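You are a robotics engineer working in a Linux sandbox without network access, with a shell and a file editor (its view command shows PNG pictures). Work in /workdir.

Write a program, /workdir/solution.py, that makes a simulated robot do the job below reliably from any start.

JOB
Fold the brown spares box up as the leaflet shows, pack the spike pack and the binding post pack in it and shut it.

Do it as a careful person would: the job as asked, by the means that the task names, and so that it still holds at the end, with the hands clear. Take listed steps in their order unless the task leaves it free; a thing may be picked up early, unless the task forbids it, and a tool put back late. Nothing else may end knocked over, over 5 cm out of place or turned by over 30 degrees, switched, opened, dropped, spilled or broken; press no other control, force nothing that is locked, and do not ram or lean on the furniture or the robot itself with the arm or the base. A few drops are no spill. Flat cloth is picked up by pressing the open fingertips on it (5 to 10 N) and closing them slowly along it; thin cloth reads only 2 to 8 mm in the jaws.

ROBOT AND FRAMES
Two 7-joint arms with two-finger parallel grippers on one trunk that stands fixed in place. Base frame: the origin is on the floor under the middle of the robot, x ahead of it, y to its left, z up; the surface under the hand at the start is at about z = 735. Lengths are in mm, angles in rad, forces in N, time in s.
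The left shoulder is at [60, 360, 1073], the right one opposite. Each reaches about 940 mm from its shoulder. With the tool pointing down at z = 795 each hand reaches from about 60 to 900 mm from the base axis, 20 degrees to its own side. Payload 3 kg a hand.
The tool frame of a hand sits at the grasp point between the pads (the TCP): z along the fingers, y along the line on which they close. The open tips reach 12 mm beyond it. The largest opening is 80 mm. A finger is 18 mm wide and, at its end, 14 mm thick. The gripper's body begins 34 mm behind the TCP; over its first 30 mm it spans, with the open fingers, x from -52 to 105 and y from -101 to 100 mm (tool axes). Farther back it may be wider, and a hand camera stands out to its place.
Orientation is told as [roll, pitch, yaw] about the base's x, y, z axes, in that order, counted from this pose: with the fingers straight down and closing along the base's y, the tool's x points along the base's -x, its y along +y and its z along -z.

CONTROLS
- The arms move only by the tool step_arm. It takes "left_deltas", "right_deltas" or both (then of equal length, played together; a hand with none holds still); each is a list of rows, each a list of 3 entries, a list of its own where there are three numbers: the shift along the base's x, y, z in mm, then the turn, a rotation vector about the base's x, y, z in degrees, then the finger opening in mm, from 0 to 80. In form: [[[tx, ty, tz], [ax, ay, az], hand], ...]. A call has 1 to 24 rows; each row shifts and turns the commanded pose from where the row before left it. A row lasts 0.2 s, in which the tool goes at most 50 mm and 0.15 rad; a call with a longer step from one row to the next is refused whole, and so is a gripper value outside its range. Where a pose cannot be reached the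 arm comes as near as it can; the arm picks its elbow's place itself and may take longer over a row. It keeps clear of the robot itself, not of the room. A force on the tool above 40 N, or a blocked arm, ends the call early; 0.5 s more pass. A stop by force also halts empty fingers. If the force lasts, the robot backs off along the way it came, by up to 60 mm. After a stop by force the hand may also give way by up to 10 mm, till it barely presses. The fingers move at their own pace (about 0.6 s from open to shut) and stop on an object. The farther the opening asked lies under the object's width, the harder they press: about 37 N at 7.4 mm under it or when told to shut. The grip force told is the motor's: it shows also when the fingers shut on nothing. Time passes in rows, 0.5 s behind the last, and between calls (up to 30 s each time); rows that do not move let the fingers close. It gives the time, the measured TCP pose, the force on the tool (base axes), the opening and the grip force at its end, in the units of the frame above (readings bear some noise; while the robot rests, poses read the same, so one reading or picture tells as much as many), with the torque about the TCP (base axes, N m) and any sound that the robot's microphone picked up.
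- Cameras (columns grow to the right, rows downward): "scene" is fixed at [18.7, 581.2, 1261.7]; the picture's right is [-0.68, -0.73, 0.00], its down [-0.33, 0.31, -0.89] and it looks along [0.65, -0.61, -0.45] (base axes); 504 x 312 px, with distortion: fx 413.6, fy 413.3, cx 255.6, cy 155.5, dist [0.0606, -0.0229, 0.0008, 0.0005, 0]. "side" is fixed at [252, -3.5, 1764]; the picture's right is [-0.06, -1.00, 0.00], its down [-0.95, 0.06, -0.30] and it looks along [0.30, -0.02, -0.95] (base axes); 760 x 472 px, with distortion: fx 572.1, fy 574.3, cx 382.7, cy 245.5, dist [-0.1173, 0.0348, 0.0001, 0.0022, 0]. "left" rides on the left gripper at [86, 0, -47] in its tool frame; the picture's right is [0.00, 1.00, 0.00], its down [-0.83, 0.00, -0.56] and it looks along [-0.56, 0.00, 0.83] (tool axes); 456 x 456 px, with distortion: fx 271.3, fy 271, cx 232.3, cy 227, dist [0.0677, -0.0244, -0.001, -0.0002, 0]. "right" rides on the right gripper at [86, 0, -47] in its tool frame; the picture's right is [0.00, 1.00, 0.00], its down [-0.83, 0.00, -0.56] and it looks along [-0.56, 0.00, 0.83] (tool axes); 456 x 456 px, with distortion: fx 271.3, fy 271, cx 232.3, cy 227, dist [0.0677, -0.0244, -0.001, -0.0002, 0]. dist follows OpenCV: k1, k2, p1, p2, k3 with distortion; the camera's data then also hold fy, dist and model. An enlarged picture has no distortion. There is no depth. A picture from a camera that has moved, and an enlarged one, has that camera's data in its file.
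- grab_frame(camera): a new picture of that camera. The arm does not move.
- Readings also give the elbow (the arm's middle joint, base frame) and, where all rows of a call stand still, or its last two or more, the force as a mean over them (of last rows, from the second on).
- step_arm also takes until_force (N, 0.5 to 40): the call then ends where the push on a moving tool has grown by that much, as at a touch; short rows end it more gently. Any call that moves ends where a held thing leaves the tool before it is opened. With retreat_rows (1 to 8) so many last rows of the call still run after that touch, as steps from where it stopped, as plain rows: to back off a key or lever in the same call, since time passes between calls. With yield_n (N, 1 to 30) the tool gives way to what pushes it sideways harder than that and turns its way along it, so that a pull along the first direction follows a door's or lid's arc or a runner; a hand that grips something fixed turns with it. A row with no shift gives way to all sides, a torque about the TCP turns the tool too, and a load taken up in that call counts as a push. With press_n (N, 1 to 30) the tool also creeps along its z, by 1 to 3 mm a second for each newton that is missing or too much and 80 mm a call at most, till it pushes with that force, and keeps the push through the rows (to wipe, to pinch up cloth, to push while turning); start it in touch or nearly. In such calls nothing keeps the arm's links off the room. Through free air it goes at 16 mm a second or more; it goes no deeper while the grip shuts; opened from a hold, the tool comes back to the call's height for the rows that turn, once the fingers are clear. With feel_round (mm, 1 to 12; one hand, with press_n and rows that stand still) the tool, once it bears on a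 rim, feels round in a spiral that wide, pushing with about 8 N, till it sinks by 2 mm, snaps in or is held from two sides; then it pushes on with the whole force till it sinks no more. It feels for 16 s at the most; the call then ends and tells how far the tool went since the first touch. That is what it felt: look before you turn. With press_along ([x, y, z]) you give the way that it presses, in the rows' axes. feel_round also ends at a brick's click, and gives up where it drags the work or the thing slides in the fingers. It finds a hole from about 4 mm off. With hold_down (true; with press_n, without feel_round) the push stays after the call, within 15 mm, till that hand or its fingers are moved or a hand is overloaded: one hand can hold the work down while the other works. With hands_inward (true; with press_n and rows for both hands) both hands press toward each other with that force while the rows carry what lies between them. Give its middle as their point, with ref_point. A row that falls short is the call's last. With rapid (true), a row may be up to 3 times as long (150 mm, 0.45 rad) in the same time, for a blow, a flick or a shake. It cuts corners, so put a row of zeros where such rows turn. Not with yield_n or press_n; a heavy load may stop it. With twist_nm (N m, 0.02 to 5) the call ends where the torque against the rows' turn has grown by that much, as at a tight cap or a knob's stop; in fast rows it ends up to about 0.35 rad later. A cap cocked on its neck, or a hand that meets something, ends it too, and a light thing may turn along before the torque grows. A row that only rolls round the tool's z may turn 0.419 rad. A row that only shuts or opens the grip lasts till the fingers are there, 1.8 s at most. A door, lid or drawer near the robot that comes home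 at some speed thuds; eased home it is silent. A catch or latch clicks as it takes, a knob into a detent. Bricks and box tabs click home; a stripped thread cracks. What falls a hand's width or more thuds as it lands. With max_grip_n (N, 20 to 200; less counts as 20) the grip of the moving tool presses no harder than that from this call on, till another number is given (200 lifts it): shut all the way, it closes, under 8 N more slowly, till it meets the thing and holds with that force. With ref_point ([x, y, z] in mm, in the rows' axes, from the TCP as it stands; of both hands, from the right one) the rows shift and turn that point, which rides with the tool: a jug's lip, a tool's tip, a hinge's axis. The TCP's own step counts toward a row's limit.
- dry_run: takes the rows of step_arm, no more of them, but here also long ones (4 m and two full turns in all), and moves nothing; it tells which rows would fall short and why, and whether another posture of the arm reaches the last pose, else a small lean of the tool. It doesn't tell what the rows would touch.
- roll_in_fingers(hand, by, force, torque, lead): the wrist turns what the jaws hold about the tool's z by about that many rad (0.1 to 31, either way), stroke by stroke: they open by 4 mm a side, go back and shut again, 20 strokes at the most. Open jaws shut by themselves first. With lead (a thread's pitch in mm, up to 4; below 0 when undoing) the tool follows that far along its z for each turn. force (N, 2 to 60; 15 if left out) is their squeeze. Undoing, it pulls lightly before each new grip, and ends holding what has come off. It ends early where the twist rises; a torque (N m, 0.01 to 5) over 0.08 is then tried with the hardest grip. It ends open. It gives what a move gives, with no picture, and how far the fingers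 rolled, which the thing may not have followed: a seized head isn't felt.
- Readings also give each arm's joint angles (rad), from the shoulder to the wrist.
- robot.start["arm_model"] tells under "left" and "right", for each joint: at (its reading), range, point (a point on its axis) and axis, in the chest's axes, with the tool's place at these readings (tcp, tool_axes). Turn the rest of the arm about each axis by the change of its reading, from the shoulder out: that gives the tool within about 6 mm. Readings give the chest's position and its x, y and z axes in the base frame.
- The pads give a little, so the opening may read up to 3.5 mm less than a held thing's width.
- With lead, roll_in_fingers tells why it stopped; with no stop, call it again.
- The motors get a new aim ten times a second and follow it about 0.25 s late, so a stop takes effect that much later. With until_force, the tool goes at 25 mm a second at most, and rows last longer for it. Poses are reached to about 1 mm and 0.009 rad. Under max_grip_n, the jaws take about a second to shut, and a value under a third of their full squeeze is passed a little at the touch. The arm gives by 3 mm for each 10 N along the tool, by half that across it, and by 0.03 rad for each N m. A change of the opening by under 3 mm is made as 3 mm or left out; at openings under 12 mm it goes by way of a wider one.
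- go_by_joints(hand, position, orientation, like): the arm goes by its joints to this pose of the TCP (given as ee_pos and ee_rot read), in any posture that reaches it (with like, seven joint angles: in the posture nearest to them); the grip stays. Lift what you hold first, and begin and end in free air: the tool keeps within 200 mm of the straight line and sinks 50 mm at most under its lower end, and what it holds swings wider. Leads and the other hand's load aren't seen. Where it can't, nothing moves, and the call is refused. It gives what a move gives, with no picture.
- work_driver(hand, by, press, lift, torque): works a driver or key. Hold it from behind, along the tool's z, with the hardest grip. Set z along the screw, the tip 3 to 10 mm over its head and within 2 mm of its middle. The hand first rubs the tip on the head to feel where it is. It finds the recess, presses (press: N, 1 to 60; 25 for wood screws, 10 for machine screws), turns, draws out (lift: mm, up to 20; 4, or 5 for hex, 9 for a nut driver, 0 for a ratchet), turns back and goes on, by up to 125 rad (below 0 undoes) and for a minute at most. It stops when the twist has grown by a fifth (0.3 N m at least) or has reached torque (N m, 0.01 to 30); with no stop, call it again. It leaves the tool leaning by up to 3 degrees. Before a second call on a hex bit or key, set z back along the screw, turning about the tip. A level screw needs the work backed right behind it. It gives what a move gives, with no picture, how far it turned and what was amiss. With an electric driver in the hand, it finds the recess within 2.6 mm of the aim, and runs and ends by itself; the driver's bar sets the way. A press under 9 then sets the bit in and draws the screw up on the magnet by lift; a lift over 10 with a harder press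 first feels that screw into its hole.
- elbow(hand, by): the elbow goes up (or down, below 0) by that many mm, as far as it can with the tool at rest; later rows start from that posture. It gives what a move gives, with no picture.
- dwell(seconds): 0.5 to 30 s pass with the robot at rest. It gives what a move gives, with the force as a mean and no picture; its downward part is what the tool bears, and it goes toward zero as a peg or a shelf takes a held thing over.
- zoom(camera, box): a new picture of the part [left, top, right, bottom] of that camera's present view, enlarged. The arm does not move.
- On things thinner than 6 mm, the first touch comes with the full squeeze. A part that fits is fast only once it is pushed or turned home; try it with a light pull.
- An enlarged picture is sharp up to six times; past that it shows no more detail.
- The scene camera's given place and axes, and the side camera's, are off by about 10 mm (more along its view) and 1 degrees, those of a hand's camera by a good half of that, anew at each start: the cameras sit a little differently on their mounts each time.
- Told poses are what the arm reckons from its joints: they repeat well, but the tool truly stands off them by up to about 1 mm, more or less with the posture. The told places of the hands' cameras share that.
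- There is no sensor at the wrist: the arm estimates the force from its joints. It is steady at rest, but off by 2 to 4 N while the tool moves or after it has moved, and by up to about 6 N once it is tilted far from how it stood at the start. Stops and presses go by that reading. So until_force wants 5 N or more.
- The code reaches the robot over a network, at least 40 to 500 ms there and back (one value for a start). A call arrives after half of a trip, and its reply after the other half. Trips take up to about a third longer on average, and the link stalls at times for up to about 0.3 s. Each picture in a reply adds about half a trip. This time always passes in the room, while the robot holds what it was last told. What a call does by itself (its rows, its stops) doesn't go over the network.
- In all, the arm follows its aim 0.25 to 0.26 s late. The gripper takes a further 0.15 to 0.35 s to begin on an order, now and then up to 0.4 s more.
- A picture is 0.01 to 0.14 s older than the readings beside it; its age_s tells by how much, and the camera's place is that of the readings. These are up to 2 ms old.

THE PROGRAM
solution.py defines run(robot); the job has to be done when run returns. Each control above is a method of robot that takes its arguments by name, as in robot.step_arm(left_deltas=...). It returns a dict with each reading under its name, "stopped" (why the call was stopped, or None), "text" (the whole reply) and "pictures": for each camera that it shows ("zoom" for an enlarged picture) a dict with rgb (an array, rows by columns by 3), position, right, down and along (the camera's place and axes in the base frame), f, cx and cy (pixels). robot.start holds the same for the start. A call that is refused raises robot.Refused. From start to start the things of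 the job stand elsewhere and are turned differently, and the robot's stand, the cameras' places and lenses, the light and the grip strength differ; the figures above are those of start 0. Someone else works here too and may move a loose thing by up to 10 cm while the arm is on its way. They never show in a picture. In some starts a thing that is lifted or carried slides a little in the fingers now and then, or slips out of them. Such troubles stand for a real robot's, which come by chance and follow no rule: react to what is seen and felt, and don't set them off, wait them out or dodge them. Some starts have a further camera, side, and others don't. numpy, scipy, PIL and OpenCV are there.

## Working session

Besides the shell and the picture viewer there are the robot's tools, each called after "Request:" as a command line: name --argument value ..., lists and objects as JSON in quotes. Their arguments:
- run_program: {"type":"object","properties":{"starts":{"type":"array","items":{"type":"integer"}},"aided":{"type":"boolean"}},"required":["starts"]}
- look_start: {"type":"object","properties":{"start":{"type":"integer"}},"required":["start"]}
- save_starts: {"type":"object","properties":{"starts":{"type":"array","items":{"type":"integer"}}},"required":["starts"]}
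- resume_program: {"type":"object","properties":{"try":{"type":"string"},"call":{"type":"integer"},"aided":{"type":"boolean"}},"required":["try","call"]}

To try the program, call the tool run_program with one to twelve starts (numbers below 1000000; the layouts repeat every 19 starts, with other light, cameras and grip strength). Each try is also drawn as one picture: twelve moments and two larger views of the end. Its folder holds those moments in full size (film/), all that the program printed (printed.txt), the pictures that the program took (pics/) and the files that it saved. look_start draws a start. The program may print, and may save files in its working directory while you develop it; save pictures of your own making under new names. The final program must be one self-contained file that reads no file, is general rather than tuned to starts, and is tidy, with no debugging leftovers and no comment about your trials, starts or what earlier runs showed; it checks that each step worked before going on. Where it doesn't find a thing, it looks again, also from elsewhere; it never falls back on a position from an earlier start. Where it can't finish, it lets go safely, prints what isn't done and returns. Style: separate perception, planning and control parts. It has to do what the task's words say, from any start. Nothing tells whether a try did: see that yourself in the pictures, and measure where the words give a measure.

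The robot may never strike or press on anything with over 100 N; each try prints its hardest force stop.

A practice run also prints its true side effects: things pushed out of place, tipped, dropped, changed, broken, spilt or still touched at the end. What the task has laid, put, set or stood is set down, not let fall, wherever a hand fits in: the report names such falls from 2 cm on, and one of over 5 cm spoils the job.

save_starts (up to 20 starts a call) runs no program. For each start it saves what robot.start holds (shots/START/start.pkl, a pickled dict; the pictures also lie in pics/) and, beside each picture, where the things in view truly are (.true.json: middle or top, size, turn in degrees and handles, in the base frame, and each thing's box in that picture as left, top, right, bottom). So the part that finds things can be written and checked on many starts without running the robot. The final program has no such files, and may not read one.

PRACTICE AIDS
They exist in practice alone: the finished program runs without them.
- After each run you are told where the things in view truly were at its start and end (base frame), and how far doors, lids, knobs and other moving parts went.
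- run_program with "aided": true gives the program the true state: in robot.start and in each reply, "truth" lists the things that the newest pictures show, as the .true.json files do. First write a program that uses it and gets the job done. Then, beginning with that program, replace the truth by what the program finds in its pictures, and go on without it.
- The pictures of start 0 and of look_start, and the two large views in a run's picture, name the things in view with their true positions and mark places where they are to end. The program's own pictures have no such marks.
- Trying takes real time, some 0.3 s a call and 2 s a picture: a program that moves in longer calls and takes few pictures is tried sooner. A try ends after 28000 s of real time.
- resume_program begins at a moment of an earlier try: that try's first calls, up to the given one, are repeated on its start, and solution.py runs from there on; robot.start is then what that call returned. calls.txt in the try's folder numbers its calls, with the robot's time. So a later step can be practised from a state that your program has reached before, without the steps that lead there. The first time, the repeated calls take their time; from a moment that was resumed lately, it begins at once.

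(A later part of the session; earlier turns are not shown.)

View /workdir/runs/080_start114/film.png

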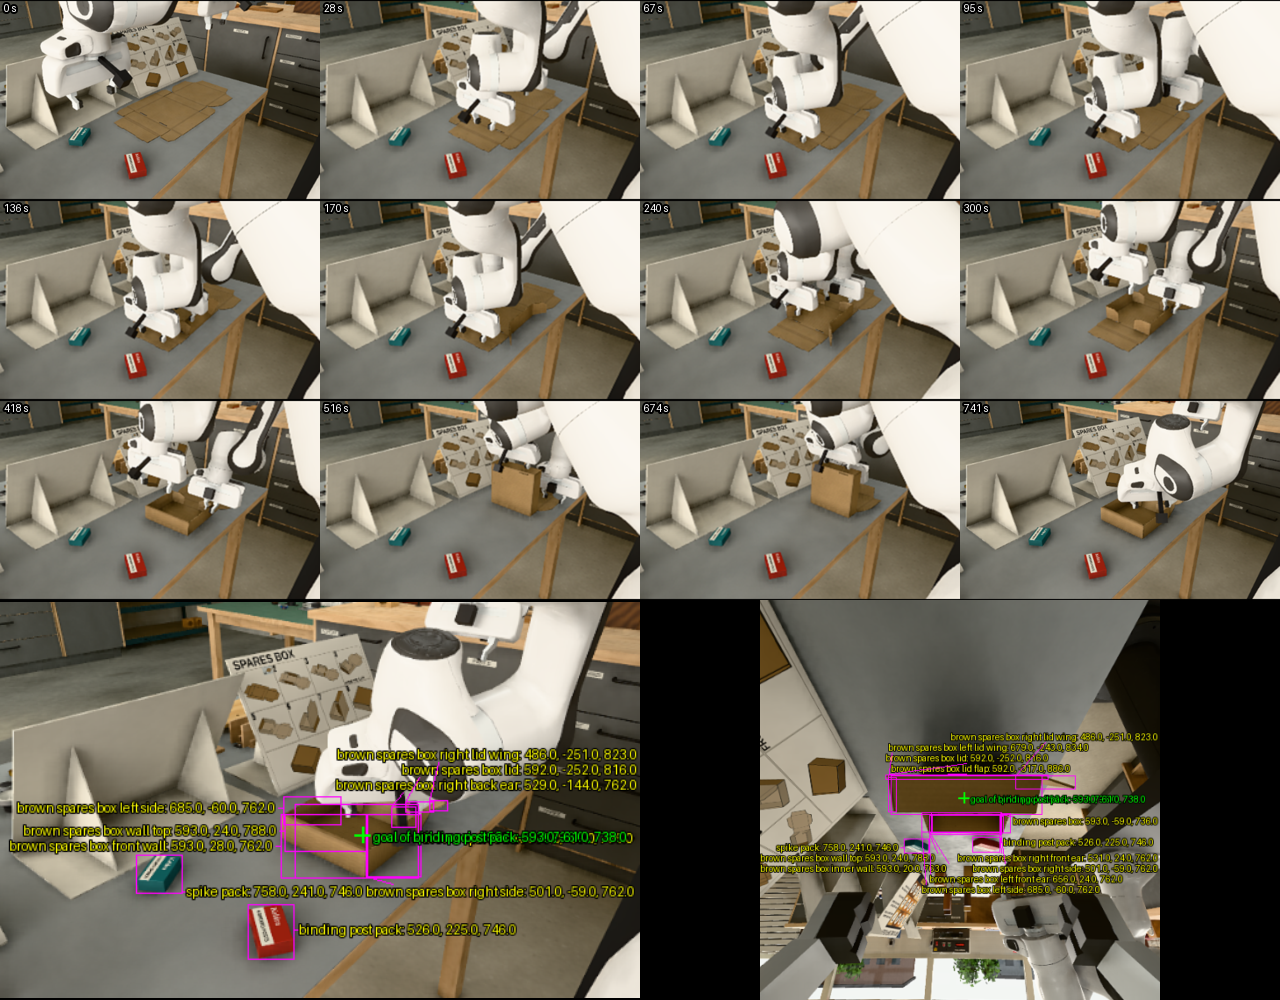

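```bash
cd /workdir && ls && wc -l src/*.py
```

```text
__pycache__
build.py
core.py
ctx.py
e.py
ed.py
fb.py
fb2.py
lay.py
lib.py
lib_aided.py
mk.sh
mont.py
off.py
pics
runs
s7.py
sh.py
shots
sm.py
solution.py
src
src_077
src_080_oldorder
start0
surv.py
tones.py
v
  206 src/a_model.py
  300 src/b_see.py
  460 src/c_plan.py
  170 src/d_ctl.py
  607 src/e_job.py
  101 src/z_dev.py
 1844 total
```

```bash
cd /workdir && cat src/a_model.py src/c_plan.py
```

```text
"""Fold the brown spares box up, pack the spike pack and the binding post pack in it, and shut it.

Parts: geometry, the model of the box, perception (hand cameras), planning (poses and paths),
control (rows for the arms) and the job (steps, each checked by a look or by feel).

Box frame: origin in the middle of the box's floor, on the bench; Y toward the front wall, Z up.
Lengths are in mm, angles in degrees, forces in N.
"""
import itertools
import math
import re
from collections import namedtuple
from contextlib import suppress
from functools import partial

import cv2
import numpy as np
from scipy.optimize import least_squares
from scipy.spatial.transform import Rotation

# ======================================================================== geometry

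HANDS = ('left', 'right')
BENCH_Z = 735.0
SHOULDER = {'left': (60.0, 360.0), 'right': (60.0, -360.0)}
DOWN = np.diag([-1.0, 1.0, -1.0])
UP = np.array([0.0, 0.0, 1.0])
TIP = 12.0
FINGER_HALF_WIDTH = 9.0


def vec(*values):
    return np.array(values, float)


def sin(degrees):
    return math.sin(math.radians(degrees))


def cos(degrees):
    return math.cos(math.radians(degrees))


def wrap(degrees, period=360.0):
    return (degrees + period / 2) % period - period / 2


def rot(axis, degrees):
    axis = np.eye(3)['xyz'.index(axis)] if isinstance(axis, str) else np.asarray(axis, float)
    return cv2.Rodrigues(axis / np.linalg.norm(axis) * math.radians(degrees))[0]


Pose = namedtuple('Pose', 'position axes grip', defaults=(None, None, None))


class Place(namedtuple('Place', 'x y yaw')):
    """Where a thing lies on the bench."""

    @property
    def axes(self):
        return rot('z', self.yaw)

    @property
    def origin(self):
        return vec(self.x, self.y, BENCH_Z)

    def to_base(self, points):
        return np.asarray(points, float) @ self.axes.T + self.origin

    def from_base(self, points):
        return (np.asarray(points, float) - self.origin) @ self.axes

    def carry(self, pose):
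        """A tool pose that is given in this frame, in the base frame."""
        return Pose(None if pose.position is None else self.to_base(pose.position),
                    None if pose.axes is None else self.axes @ pose.axes, pose.grip)

    def toward(self, other, share):
        return Place(*(vec(*self) + share * (vec(*other) - vec(*self))))


BASE = Place(0.0, 0.0, 0.0)


def rectangle(x0, x1, y0, y1):
    return [(x0, y0), (x1, y0), (x1, y1), (x0, y1)]


def cuboid(xs, ys, zs):
    return np.array(list(itertools.product(xs, ys, zs)), float)


# ======================================================================== the box and the packs

CARD = 3.0
SIDE_X, FRONT_Y, BACK_Y, EAR_Y, WING_X = 91.5, 86.7, -86.0, 83.0, 87.0
WALL, WALL_TOP, INNER_WALL, LID, FLAP, WING = 51.3, 7.0, 48.3, 163.0, 43.0, 43.6
LID_Y = -137.0
FLAP_Y = LID_Y - LID
PACK_SIZE = {'spike pack': (70.0, 44.0, 22.0), 'binding post pack': (78.0, 48.0, 22.0)}

Panel = namedtuple('Panel', 'parent hinge outward outlines')


def side_name(sx):
    return 'far side' if sx > 0 else 'near side'


def ear_name(sx, sy):
    return ('far' if sx > 0 else 'near') + (' front ear' if sy > 0 else ' back ear')


def wing_name(sx):
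    return 'far wing' if sx > 0 else 'near wing'


def make_panels():
    """The flat blank: convex outlines, each panel hinged on one that is listed before it.

    The floor is hinged on the bench, so that the tray can be tipped onto its back wall."""
    top_y = FRONT_Y + WALL
    inner_y = top_y + WALL_TOP
    end_y = inner_y + INNER_WALL
    panels = {
        'floor': Panel('bench', (0, BACK_Y), (0, 1), [rectangle(-SIDE_X, SIDE_X, BACK_Y, FRONT_Y)]),
        'front wall': Panel('floor', (0, FRONT_Y), (0, 1), [rectangle(-93, 93, FRONT_Y, top_y)]),
        'wall top': Panel('front wall', (0, top_y), (0, 1), [rectangle(-89, 89, top_y, inner_y)]),
        'inner wall': Panel('wall top', (0, inner_y), (0, 1), [rectangle(-86, 86, inner_y, end_y),
                                                               rectangle(34, 67, end_y, end_y + 3),
                                                               rectangle(-67, -34, end_y, end_y + 3)]),
        'back wall': Panel('floor', (0, BACK_Y), (0, -1), [rectangle(-92, 92, LID_Y, BACK_Y)]),
        'lid': Panel('back wall', (0, LID_Y), (0, -1), [rectangle(-88, 88, FLAP_Y, LID_Y)]),
        'flap': Panel('lid', (0, FLAP_Y), (0, -1),
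                      [[(-82.5, FLAP_Y), (82.5, FLAP_Y), (70.5, FLAP_Y - FLAP), (-70.5, FLAP_Y - FLAP)]]),
    }
    ear = [(95, EAR_Y), (140.5, EAR_Y), (140.5, 122), (131.5, 143), (95, 143)]
    wing = [(WING_X, -145), (97, -147), (105, -152), (114, -163), (123, -177), (WING_X + WING, -192),
            (WING_X + WING, -279), (WING_X, -295)]
    for sx in (1, -1):
        panels[side_name(sx)] = Panel('floor', (sx * SIDE_X, 0), (sx, 0),
                                      [rectangle(sx * SIDE_X, sx * (SIDE_X + WALL), -84, 84)])
        panels[wing_name(sx)] = Panel('lid', (sx * WING_X, 0), (sx, 0), [[(sx * x, y) for x, y in wing]])
        for sy in (1, -1):
            panels[ear_name(sx, sy)] = Panel(side_name(sx), (0, sy * EAR_Y), (0, sy),
                                             [[(sx * x, sy * y) for x, y in ear]])
    return panels


PANELS = make_panels()


def panel_frames(folds):
    """For each panel the turn and shift that take it from the flat blank to these crease angles."""
    frames = {}
    for name, panel in PANELS.items():
        turn = rot((panel.outward[1], -panel.outward[0], 0), folds[name])
        hinge = vec(*panel.hinge, CARD / 2)
        axes, shift = frames.get(panel.parent, (np.eye(3), np.zeros(3)))
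        frames[name] = (axes @ turn, axes @ (hinge - turn @ hinge) + shift)
    return frames


def panel_solids(place, folds):
    """The corners of each convex piece of card, in the base frame."""
    for name, (axes, shift) in panel_frames(folds).items():
        for outline in PANELS[name].outlines:
            corners = vec(*[(x, y, z) for x, y in outline for z in (0, CARD)])
            yield place.to_base(corners @ axes.T + shift)


def make_rim_samples(spacing=4.0):
    """Points on both rims of every panel: panel number, point, direction of the rim, the two faces' normals."""
    rows = []
    for number, panel in enumerate(PANELS.values()):
        for outline in panel.outlines:
            corners = vec(*[(x, y, 0) for x, y in outline])
            for a, b in zip(corners, np.roll(corners, -1, axis=0)):
                length = np.linalg.norm(b - a)
                along = (b - a) / length
                cut = np.cross(along, UP)
                cut *= np.sign(cut @ (a - corners.mean(axis=0)))
                for s, face in itertools.product(np.arange(3.0, length - 2.9, spacing), (0, 1)):
                    rows.append((number, a + s * along + face * CARD * UP, along, cut, (2 * face - 1) * UP))
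    return [np.array(column) for column in zip(*rows)]


RIM_PANEL, RIM_POINT, RIM_ALONG, RIM_CUT, RIM_FACE = make_rim_samples()


def rim_frames(place, folds, which):
    """The turn and shift, into the base frame, of the rim samples with these numbers."""
    frames = panel_frames(folds)
    axes = place.axes @ np.array([frames[name][0] for name in PANELS])
    shifts = place.to_base([frames[name][1] for name in PANELS])
    return axes[RIM_PANEL[which]], shifts[RIM_PANEL[which]]


def turned(axes, vectors):
    return np.einsum('nij,nj->ni', axes, vectors)


def rim_points(place, folds, which):
    axes, shifts = rim_frames(place, folds, which)
    return turned(axes, RIM_POINT[which]) + shifts


# ======================================================================== planning

Stroke = namedtuple('Stroke', 'poses step turn push rest wait guard in_air',
                    defaults=(40.0, 8.0, None, 0, 0.0, None, False))
Stroke.__doc__ = """Poses walked in one go, at most step mm and turn degrees a row.

push: the force that the tool is to put on the work; rest: still rows behind them; wait: seconds behind them;
guard: the force that ends the stroke; in_air: it ends clear of everything."""

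REACH = 765.0
ROOM_TO_DRIFT = 22.0
FINGER = 15.0
CREEP_TIME = 8.0
FIRST_BEND = 35.0
PINCH_HEIGHT = 14.5
WALL_HEIGHT = WALL + CARD
TRAY_LENGTH = FRONT_Y - BACK_Y + CARD


def flight(*poses, step=40.0):
    return Stroke(poses, step, in_air=True)


def gripping(opening, rest=0, wait=0.0):
    return Stroke([Pose(grip=opening)], rest=rest, wait=wait)


def tool(point, axes, grip=None, at=(0, 0, TIP)):
    """The pose that puts this point of the tool, by default the middle between its tips, on that point."""
    return Pose(vec(*point) - axes @ vec(*at), axes, grip)


def outward(hand, lean=0.0):
    """Fingers down and closing along X; the camera, and the lean, are away from the other hand."""
    sign = -1 if hand == 'left' else 1
    return rot('x', sign * lean) @ rot('z', sign * 90) @ DOWN


def ray(angle):
    """The direction, as (inward, up), of a panel that is folded by this angle."""
    return vec(-cos(angle), sin(angle))


def outer_face(*links):
    """The spot on the outside of a chain of panels; each link is (length, fold)."""
    spot, angle = vec(0, CARD / 2), 0.0
    for length, fold in links:
        angle += fold
        spot = spot + length * ray(angle)
    return spot + CARD / 2 * ray(angle - 90)


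def stretch(hand, point):
    return math.dist(SHOULDER[hand], point[:2])


class Crease(namedtuple('Crease', 'hinge inward length axes behind opening', defaults=(14.0, 50.0))):
    """A crease on the bench and a hand that closes across it. Spots are (inward of the hinge, up).

    In the first bend the inner finger stands so far behind the crease; the panel is folded on with this opening."""

    def outer_pad(self, spot, opening, tilt=0.0):
        inward = vec(*self.inward, 0)
        turn = rot(np.cross(UP, inward), tilt)
        middle = vec(*self.hinge, spot[1]) + inward * spot[0] + turn @ inward * opening / 2
        return tool(middle, turn @ self.axes, opening)

    def inner_pad(self, spot, opening):
        return self.outer_pad((spot[0] - opening, spot[1]), opening)

    def hover(self, height=70.0):
        return self.outer_pad((-self.length - 7, height), self.length + 14)


def side_crease(sx):
    return Crease((sx * SIDE_X, 20), (-sx, 0), WALL, outward('right'), behind=11.0, opening=80.0)


def wing_crease(sx):
    return Crease((sx * WING_X, -265), (-sx, 0), WING, outward('right'))


FLAP_CREASE = Crease((0, FLAP_Y), (0, 1), FLAP, DOWN)
INNER_WALL_CREASE = Crease((0, 141.5), (0, -1), 51.8, DOWN)

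Hold = namedtuple('Hold', 'hand spot lean opening force')
INNER_WALL_HOLD = Hold('left', (0, 163, CARD), 5, 70, 21.0)
EARS_HOLD = Hold('right', (0, -125, CARD), 8, 80, 18.0)
STANDING_HOLD = Hold('left', (0, -120, TRAY_LENGTH), 30, 80, 23.0)
LOOKOUT = {'left': tool((0, 140, 170), outward('left'), 80), 'right': tool((0, -225, 190), outward('right'), 80)}
HIGH_LOOKOUT = {'left': tool((0, 130, 300), outward('left'), 80), 'right': tool((0, -220, 300), outward('right'), 80)}
TRAY_LOOKOUT = tool((0, 40, 150), outward('left'), 80)
WING_LOOKOUT = tool((0, -310, 150), outward('right', 4), 80)
LID_LOOKOUT = tool((-130, 110, 150), rot('z', -45) @ rot('y', -25) @ DOWN, 80)
BEFORE_TRAY = tool((0, 290, 250), outward('left'), 80)
BEHIND_LID = tool((0, -370, 270), outward('right', 25), 72)
SEARCH_POINTS = ((420, 190), (560, 260), (560, 60), (330, 280), (330, 40), (680, 200))
SURVEY_POINTS = (((420, 190, 270), (420, -220, 270)), ((560, 120, 270), (560, -300, 270)),
                 ((330, 100, 300), (330, -320, 300)))
CALIBRATION_POSES = ((tool((-90, 150, 130), DOWN), tool((-60, -200, 150), DOWN)),
                     (tool((-40, 120, 250), outward('left')), tool((0, -150, 120), outward('right'))),
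                     (tool((-40, 130, 130), outward('left')), LOOKOUT['right']))


FRONT_RAISED, FRONT_LOCKED = (51, 33, 6), (90, 88, 92)
FRONT_UNROLLED = ((0, 0, 0), (8, 8, 5), (25, 15, 5), (50, 10, 6), FRONT_RAISED)
FRONT_ROLLED = (FRONT_RAISED, (52, 55, 10), (52, 57, 50), FRONT_LOCKED)
TRAY_STATES = [(tilt, wall, 0) for wall in range(0, 91, 10) for tilt in {0, wall}]
LID_STATES = [(0, wall, lid) for wall, lid in ((45, 0), (55, 0), (52, 14), (50, 28), (50, 42), (53, 57), (68, 60),
                                               (83, 65), (85, 75), (87, 84), (88, 93))]


def hold_pose(hold, height):
    """The open fingertips this high over the card."""
    return tool(hold.spot + (FINGER_HALF_WIDTH * sin(hold.lean) + height) * UP, outward(hold.hand, hold.lean),
                hold.opening)


def slide_poses(height):
    return {'left': tool((-35, 160, height), outward('left'), 40), 'right': tool((0, -120, height), outward('right'), 40)}


def work_place(place, edge, reaches):
    """The nearest square place at which the hands reach these points, clear of the bench's edge or well over it."""
    x = edge + 170 if edge + 170 <= 620 else edge + 113
    rows = np.arange(-400.0, 200.0, 2.0)
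    excess = [max(REACH, *[stretch(hand, (x + dx, y + dy)) for hand, dx, dy in reaches]) for y in rows]
    return Place(x, float(rows[np.argmin(10 * vec(*excess) + np.abs(rows - place.y))]), 0.0)


TRAY_REACHES = (('right', 113, 20), ('left', 110, 116), ('left', 24, 12))
LID_REACHES = (('left', 0, -128), ('right', 112, -265))


def plan_first_bend(crease):
    """Lift a flat panel's edge: one pad on the edge, the other finger pressing behind the crease, and tilt.

    The grip stays as it is all the way up: fingers that move under this load jerk the edge off the pad."""
    length, opening = crease.length, crease.length + crease.behind
    crease = crease._replace(hinge=vec(*crease.hinge) + crease.inward)
    inward = vec(*crease.inward, 0)
    push = 7.5 * inward - 18 * UP
    wrist_give = 1.3 if crease.inward[0] >= 0 else 0.6

    def beside(gap, height):
        return crease.outer_pad((-length - gap, height), opening, -2)

    def pinch(angle):
        edge = outer_face((length, angle))
        rise, run = edge[1] - CARD, crease.behind + FINGER - edge[0]
        span = math.hypot(rise, run) - FINGER
        tilt = math.degrees(math.atan2(rise, run if rise > 0 else opening))
        return Pose(crease.outer_pad(edge + (0, 0.9), span, tilt).position,
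                    crease.outer_pad(edge, span, tilt + wrist_give).axes)

    top = pinch(FIRST_BEND).position
    return [flight(beside(6, 45), beside(6, 8), step=25),
            Stroke([beside(6, 0.5), beside(0, 0.5)], 3),
            Stroke([pinch(0)], 3, push=push),
            gripping(opening - 6, rest=1),
            Stroke([pinch(angle) for angle in np.linspace(0, FIRST_BEND, 5)[1:]], 3, 2, push=push, rest=3),
            Stroke([Pose(top + 3 * UP - 2 * inward), Pose(top + 4 * UP - 12 * inward)], 4),
            gripping(min(opening + 14, 80), rest=2)]


def plan_fold(crease, now, top):
    """Sweep a bent panel over with the outer pad and keep it there, as the card springs back a good third."""
    length = crease.length

    def spot(angle):
        if angle <= 90:
            return outer_face((length - 3.5 * math.sqrt(abs(cos(angle))), angle)) - (0, 7)
        return outer_face((length - 7 - 5 * min(1.0, (angle - 90) / 60), angle))

    def pad(place, tilt=0.0):
        return crease.outer_pad(place, crease.opening, tilt)

    first = max(14.0, now - 12)
    outside = (min(spot(first)[0], outer_face((length, now))[0]) - 8, spot(first)[1] - (2 if first < 20 else 0))
    rising = [pad(spot(angle), -3) for angle in np.linspace(first, 82, 8)] if first < 82 else []
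    return [flight(pad((outside[0], length + 18), -3), pad((outside[0], outside[1] + 16), -3), step=20),
            Stroke([pad(outside, -3)] + rising, 4),
            Stroke([pad(spot(angle)) for angle in np.linspace(90, min(top, 140), 6)], 5),
            Stroke([pad(spot(angle)) for angle in np.linspace(min(top, 140), top, 4)], 0.7, wait=CREEP_TIME),
            flight(*[pad(spot(angle)) for angle in np.arange(top, 89, -12)], pad((-22, length - 9)),
                   pad((-42, length - 12)), pad((-42, length + 28)), step=9)]


def ear_pose(hand, sx, sy, inward, beyond, opening=48, height=17):
    return tool((sx * (SIDE_X - inward), sy * (84 + beyond), height), outward(hand), opening)


def plan_ear(hand, sx, sy):
    """Turn an ear in with the outer pad, then pinch it against its side with the other one.

    A back ear is pinched closer: if it stood out behind, the back wall would jam under it."""
    def at(*spots):
        return [ear_pose(hand, sx, sy, *spot) for spot in spots]

    return [flight(*at((-18, 32, 64, 80), (-18, 32, 64)), step=25),
            Stroke(at((4, 40), (42, 40), (58, 24), (62, 6)), 7),
            Stroke(at((58, 66), (-6, 66)), 15),
            Stroke(at((-6, 40), (-2, 14), (9, -2), (10, -24)), 7),
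            gripping(27 if sy > 0 else 23, wait=CREEP_TIME),
            gripping(48, rest=2),
            flight(*at((10, -10), (10, 22), (10, 22, 48, 80)), step=12)]


def side_grip_pose(x, height, grip=None):
    return tool((x, -55, height), outward('right', 18), grip)


def plan_side_grip():
    """Take the near side and bear down on it."""
    at = side_grip_pose
    return [flight(at(-95, 85, 44), at(-95, 40), step=25), Stroke([at(-SIDE_X, 28)], 8),
            gripping(16, rest=3), gripping(0, rest=5), Stroke([at(-SIDE_X, 23)], 3, rest=2)]


def front_crease(x):
    return Crease((x, FRONT_Y), (0, -1), WALL, DOWN)


def on_inner_wall(wall, top, inner, radius):
    return outer_face((WALL, wall), (WALL_TOP, top), (radius, inner))


def plan_front_wall():
    """Ramp the front wall up by the inner wall's end, and bend the inner wall inward."""
    def pad(wall, bend, radius, tilt=0.0, x=24, short=0.0):
        spot = on_inner_wall(wall, bend / 2, bend / 2, radius) - short * ray(90 - tilt)
        return front_crease(x).outer_pad(spot, 70, -tilt)

    def low(inward, height):
        return front_crease(0).outer_pad((inward, height), 70, -3)

    under_end = [pad(wall, bend, INNER_WALL, tilt, 0, 9) for wall, bend, tilt in
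                 ((2, 20, 6), (7, 28, 15), (13, 34, 24), (20, 38, 25))]
    on_face = [pad(*args) for args in ((30, 42, 39, 25, 0), (40, 44, 38, 20, 8), (52, 46, 37, 10, 16), (62, 48, 36),
                                       (72, 48, 36), (85, 48, 36))]
    return [flight(low(-114, 20), step=25),
            Stroke([low(-114, 1.5), low(-104, 1.5)], 5),
            Stroke(under_end + on_face, 5),
            Stroke([pad(90, bend, 36) for bend in (55, 70, 85)], 5, wait=6),
            Stroke([pad(wall, bend, 36) for wall, bend in ((80, 70), (60, 55), (40, 35))], 12),
            flight(front_crease(24).inner_pad((-75, 125), 50), step=25)]


def closing(spot, slack):
    """The inner finger on this spot of the inner wall, the outer one on the front wall."""
    return Stroke([front_crease(24).inner_pad(spot, spot[0] + slack)], 4, rest=2)


def plan_roll_over():
    """Roll the inner wall over with the inner finger till the outer one backs the front wall."""
    crease = front_crease(24)
    by_heel = [crease.inner_pad(on_inner_wall(*args) - (FINGER, 0), 50) for args in
               ((45, 38, 7, 36), (55, 44, 8, 36), (70, 53, 9, 36), (85, 64, 11, 37), (90, 72, 13, 37))]
    return [flight(crease.inner_pad((-75, 125), 50), crease.inner_pad((-75, 72), 50), step=25),
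            Stroke(by_heel + [crease.inner_pad(on_inner_wall(90, 83, 15, 23), 50)], 5),
            *[closing(on_inner_wall(90, *args), 1.5) for args in ((93.5, 16.5, 25), (100, 25, 28))]]


def plan_take_over():
    """With the inner wall rolled over already: push the front wall up and bring the inner finger over it."""
    def pad(inward, height, opening=80):
        return front_crease(24).outer_pad((inward, height), opening)

    return [flight(pad(-60, 100), pad(-60, 36), step=25),
            Stroke([pad(-36, 36), pad(-16, 42), pad(-1.5, 45), pad(-1.5, 51)], 5),
            *[Stroke([pad(-1.5, 51, opening)], 4, rest=2) for opening in (66, 54, 44, 37)]]


def plan_fold_down():
    """Close the fingers step by step on their way down, till the tabs meet the floor."""
    return [*[closing(on_inner_wall(90, 98, *args), 2.5) for args in ((26, 33), (35, 39), (46, 42), (55, 42))],
            *[Stroke([wall_pinch(PINCH_HEIGHT, opening, 0, opening)], 4, rest=3) for opening in (22, 17, 12)]]


def wall_pinch(height, span=10.0, tilt=1.0, grip=0.0):
    """The outer pad on the front wall, with the fingers this far apart."""
    return front_crease(24).outer_pad((-1.5, height), span, tilt)._replace(grip=grip)


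def plan_tab_nudge(span):
    """Grip anew and rock outward: that lifts the tabs off the floor, and the walls close by a few mm."""
    return [Stroke([wall_pinch(PINCH_HEIGHT, span, -3, span + 3)], 4, rest=2),
            Stroke([wall_pinch(PINCH_HEIGHT, span, 3, span + 3)], 4, 4),
            gripping(0, rest=4),
            Stroke([wall_pinch(PINCH_HEIGHT + 1, span - closed, tilt) for closed, tilt in ((1, -1), (3, -6))], 4, 2, rest=4)]


def plan_tab_push():
    return [Stroke([wall_pinch(PINCH_HEIGHT, 10, tilt)], 4, 2, rest=3) for tilt in (-2, 3)] + [
        Stroke([wall_pinch(height)], 2, rest=3) for height in (11, 8, 5, 2, -1)]


def plan_front_grip(height):
    return [flight(wall_pinch(62, grip=44), step=25), Stroke([wall_pinch(height, grip=44)], 8, guard=14),
            gripping(16, rest=3), gripping(0, rest=4), Stroke([wall_pinch(height)], push=-20 * UP, step=3, rest=2)]


def seating_pose(height):
    return tool((0, EAR_Y, height), DOWN, 0)


def tray_pose(tilt, height=20.0, grip=None):
    """Across the front wall, at this height over the floor, with the tray tipped about the back wall's crease."""
    turn, hinge = rot('x', tilt), vec(0, BACK_Y, CARD / 2)
    return tool(hinge + turn @ (vec(0, EAR_Y, height) - hinge), turn @ DOWN, grip)


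def plan_tray_grip(tilt):
    return [flight(tray_pose(tilt, 65, 44), step=25), Stroke([tray_pose(tilt)], 8, guard=14),
            gripping(16, rest=2), gripping(0, rest=2)]


def plan_tipping(tilt, goal):
    """Turn the tray about the back wall's crease; the bench keeps the back wall and the lid level."""
    return [Stroke([tray_pose(tilt)], 6, 1),
            Stroke([tray_pose(angle) for angle in np.linspace(tilt, goal, 16)[1:]], 10, 3.1, rest=2)]


def on_lid(wall, lid, radius=LID):
    """A point in the middle of the lid's outside."""
    inward, up = outer_face((BACK_Y - LID_Y, wall), (radius, lid))
    return vec(0, BACK_Y + inward, up)


def wall_top_pose(height, lean=30.0):
    return tool((0, 92, height), outward('left', lean), 40, at=(FINGER_HALF_WIDTH, 0, TIP))


def plan_wall_top_hold():
    return [flight(wall_top_pose(110), wall_top_pose(60), step=25), Stroke([wall_top_pose(48)], 3)]


def lid_push(point, tilt, overlap=0.0, yaw=85.0, edge=FINGER_HALF_WIDTH):
    """One finger of the open hand on this point of the lid, with the other one a little off the lid."""
    axes = rot('x', tilt) @ rot('z', yaw) @ rot('x', -4) @ DOWN
    return tool(point, axes, 72, at=(-edge, (72 + FINGER) / 2, TIP - overlap))


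def plan_lid_raise():
    """Push the lid from behind till the back wall stands."""
    by_end = [lid_push(on_lid(wall, lid, 162), lean, 12) for wall, lid, lean in
              ((16, 10, 45), (23, 14, 41), (33, 17, 33), (46, 21, 23))]
    by_face = [lid_push(on_lid(*args), 15) for args in ((55, 25, 148), (68, 28, 140), (80, 30, 125), (90, 35, 110))]
    return [flight(lid_push((0, -340, 200), 30), lid_push((0, -312, 92), 45, 12), step=25),
            Stroke(by_end + by_face, 10)]


def near_hinge(angle, yaw=85.0, edge=FINGER_HALF_WIDTH):
    return lid_push(on_lid(89.5, angle - 89.5, 67 + edge), 22, 0, yaw, edge)


def plan_lid_takeover():
    """Slide down the lid to near its hinge, while the box still has its stop."""
    return [Stroke([near_hinge(128)], 5, 3)]


def plan_lid_lowering():
    """Bring the lid down till its wings are in, and turn the hand about its fingertip, as sliding drags the box."""
    return [Stroke([near_hinge(angle) for angle in range(134, 159, 6)], 5),
            Stroke([near_hinge(158, yaw, 0) for yaw in np.linspace(85, 0, 12)], 8, rest=1, in_air=True)]


def straddle(tilt, y=-89.5, height=44.0):
    """One finger backs the back wall; the other, on the lid, sets how far it is down."""
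    return tool((0, y, height), rot('x', tilt) @ DOWN, 72, at=(0, -36, TIP))


def flap_push(y, height, lean):
    return tool((0, y, height), outward('left', lean), 40, at=(-FINGER_HALF_WIDTH, 0, TIP))


def plan_tucking():
    """The left hand sweeps the flap's tip behind the front wall, the right one lets the lid down."""
    sweep = [flap_push(*args) for args in ((100, 66, 0), (92, 64, 3), (84, 62, 8), (78, 61, 12), (73, 61, 12))]
    return [('right', [Stroke([straddle(29, -95, 43), straddle(29)], 3, 3)]),
            ('left', [flight(flap_push(118, 110, 0), flap_push(112, 68, 0), step=25), Stroke(sweep, 3)]),
            ('right', [Stroke([straddle(tilt)], turn=2) for tilt in (25, 21, 17)]),
            ('left', [Stroke([flap_push(90, 64, 12)], 6)]),
            ('right', [Stroke([straddle(tilt)], turn=2) for tilt in (13, 9, 6)]),
            ('left', [flight(flap_push(130, 130, 12), step=30)]),
            ('right', [flight(straddle(6, -96, 52), step=4), flight(straddle(6, -96, 150))])]


def spot_in_box(others):
    """The corner of the floor that lies farthest from the packs that are in the box."""
    spots = [vec(x, y, 0) for y in (20, -31) for x in (31, -31)]
    return max(spots, key=lambda spot: min((math.dist(spot, other) for other in others), default=0))


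def leaves_room_for_lid(points):
    """Whether these points lie inside of where the wings and the flap come down."""
    return bool(np.all(np.abs(points[:, :2] - (0, -6)) < (80, 76)))


def pack_pose(place, height, grip=None):
    """The left hand across a pack at this place. It leans toward its shoulder where the pack is far from it."""
    away = vec(*place[:2]) - SHOULDER['left']
    lean = rot((away[1], -away[0], 0), float(np.clip((np.linalg.norm(away) - REACH) / 4.5, 0, 22)))
    return tool((place.x, place.y, height), lean @ rot('z', place.yaw) @ DOWN, grip)


def grasp_height(place, opening):
    """How high the middle of the tips has to stay for the lower finger to clear the bench."""
    rise = np.abs(pack_pose(place, 0).axes[2, :2]) @ (FINGER_HALF_WIDTH, opening / 2 + FINGER)
    return float(np.clip(rise + 1.5, 6, 15))


def facing_robot(place):
    """Of the two ways to name a pack's turn, the one with which the camera is toward the robot or the left."""
    return place._replace(yaw=wrap(place.yaw + 30, 180) - 30)


def gap_to(area, points):
    """How far these points stay outside a rectangle (half width, from, to); below 0 inside."""
    half, low, high = area
    return np.maximum(np.abs(points[..., 0]) - half, np.maximum(low - points[..., 1], points[..., 1] - high)).min(axis=-1)


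BLANK_AREAS = ((155, -355, 155), (105, -355, 208))
FOLDING_AREAS = ((178, -380, 172), (105, -380, 232))
TRAY_AREA = (130, -380, 128)


def room_needed(now, tray_place, lid_place):
    """The areas, each with its frame, that the card and the fingers will pass over."""
    shares = np.linspace(0, 1, 6)
    return ([(now.toward(tray_place, share), area) for share in shares for area in BLANK_AREAS]
            + [(tray_place, area) for area in FOLDING_AREAS]
            + [(tray_place.toward(lid_place, share), TRAY_AREA) for share in shares])


def pack_rim(name, place):
    length, width, _ = PACK_SIZE[name]
    return place.to_base(cuboid(np.linspace(-length / 2, length / 2, 4), (-width / 2, 0, width / 2), (0,)))


def room_left(rims, needed):
    return np.min([gap_to(area, frame.from_base(rims)) for frame, area in needed], axis=0)


def parking_place(name, place, needed, bench, others, farthest):
    """The nearest place for a pack that is out of the way, within reach, and with room for the hand round it."""
    places = [Place(x, y, yaw) for x in np.arange(bench.edge + 60, farthest, 12.0)
              for y in np.arange(-100.0, 460.0, 12.0) for yaw in (0.0, -90.0)]
    centres = vec(*[p[:2] for p in places])
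    margins = [room_left(np.array([pack_rim(name, p) for p in places]), needed) - 18,
               REACH - 15 - np.linalg.norm(centres - SHOULDER['left'], axis=1),
               bench.room(centres) - 125,
               *[np.linalg.norm(centres - other[:2], axis=1) - 115 for other in others]]
    cost = np.linalg.norm(centres - place[:2], axis=1) - 20 * np.minimum(margins, 0).sum(axis=0)
    return places[int(np.argmin(cost))]
```

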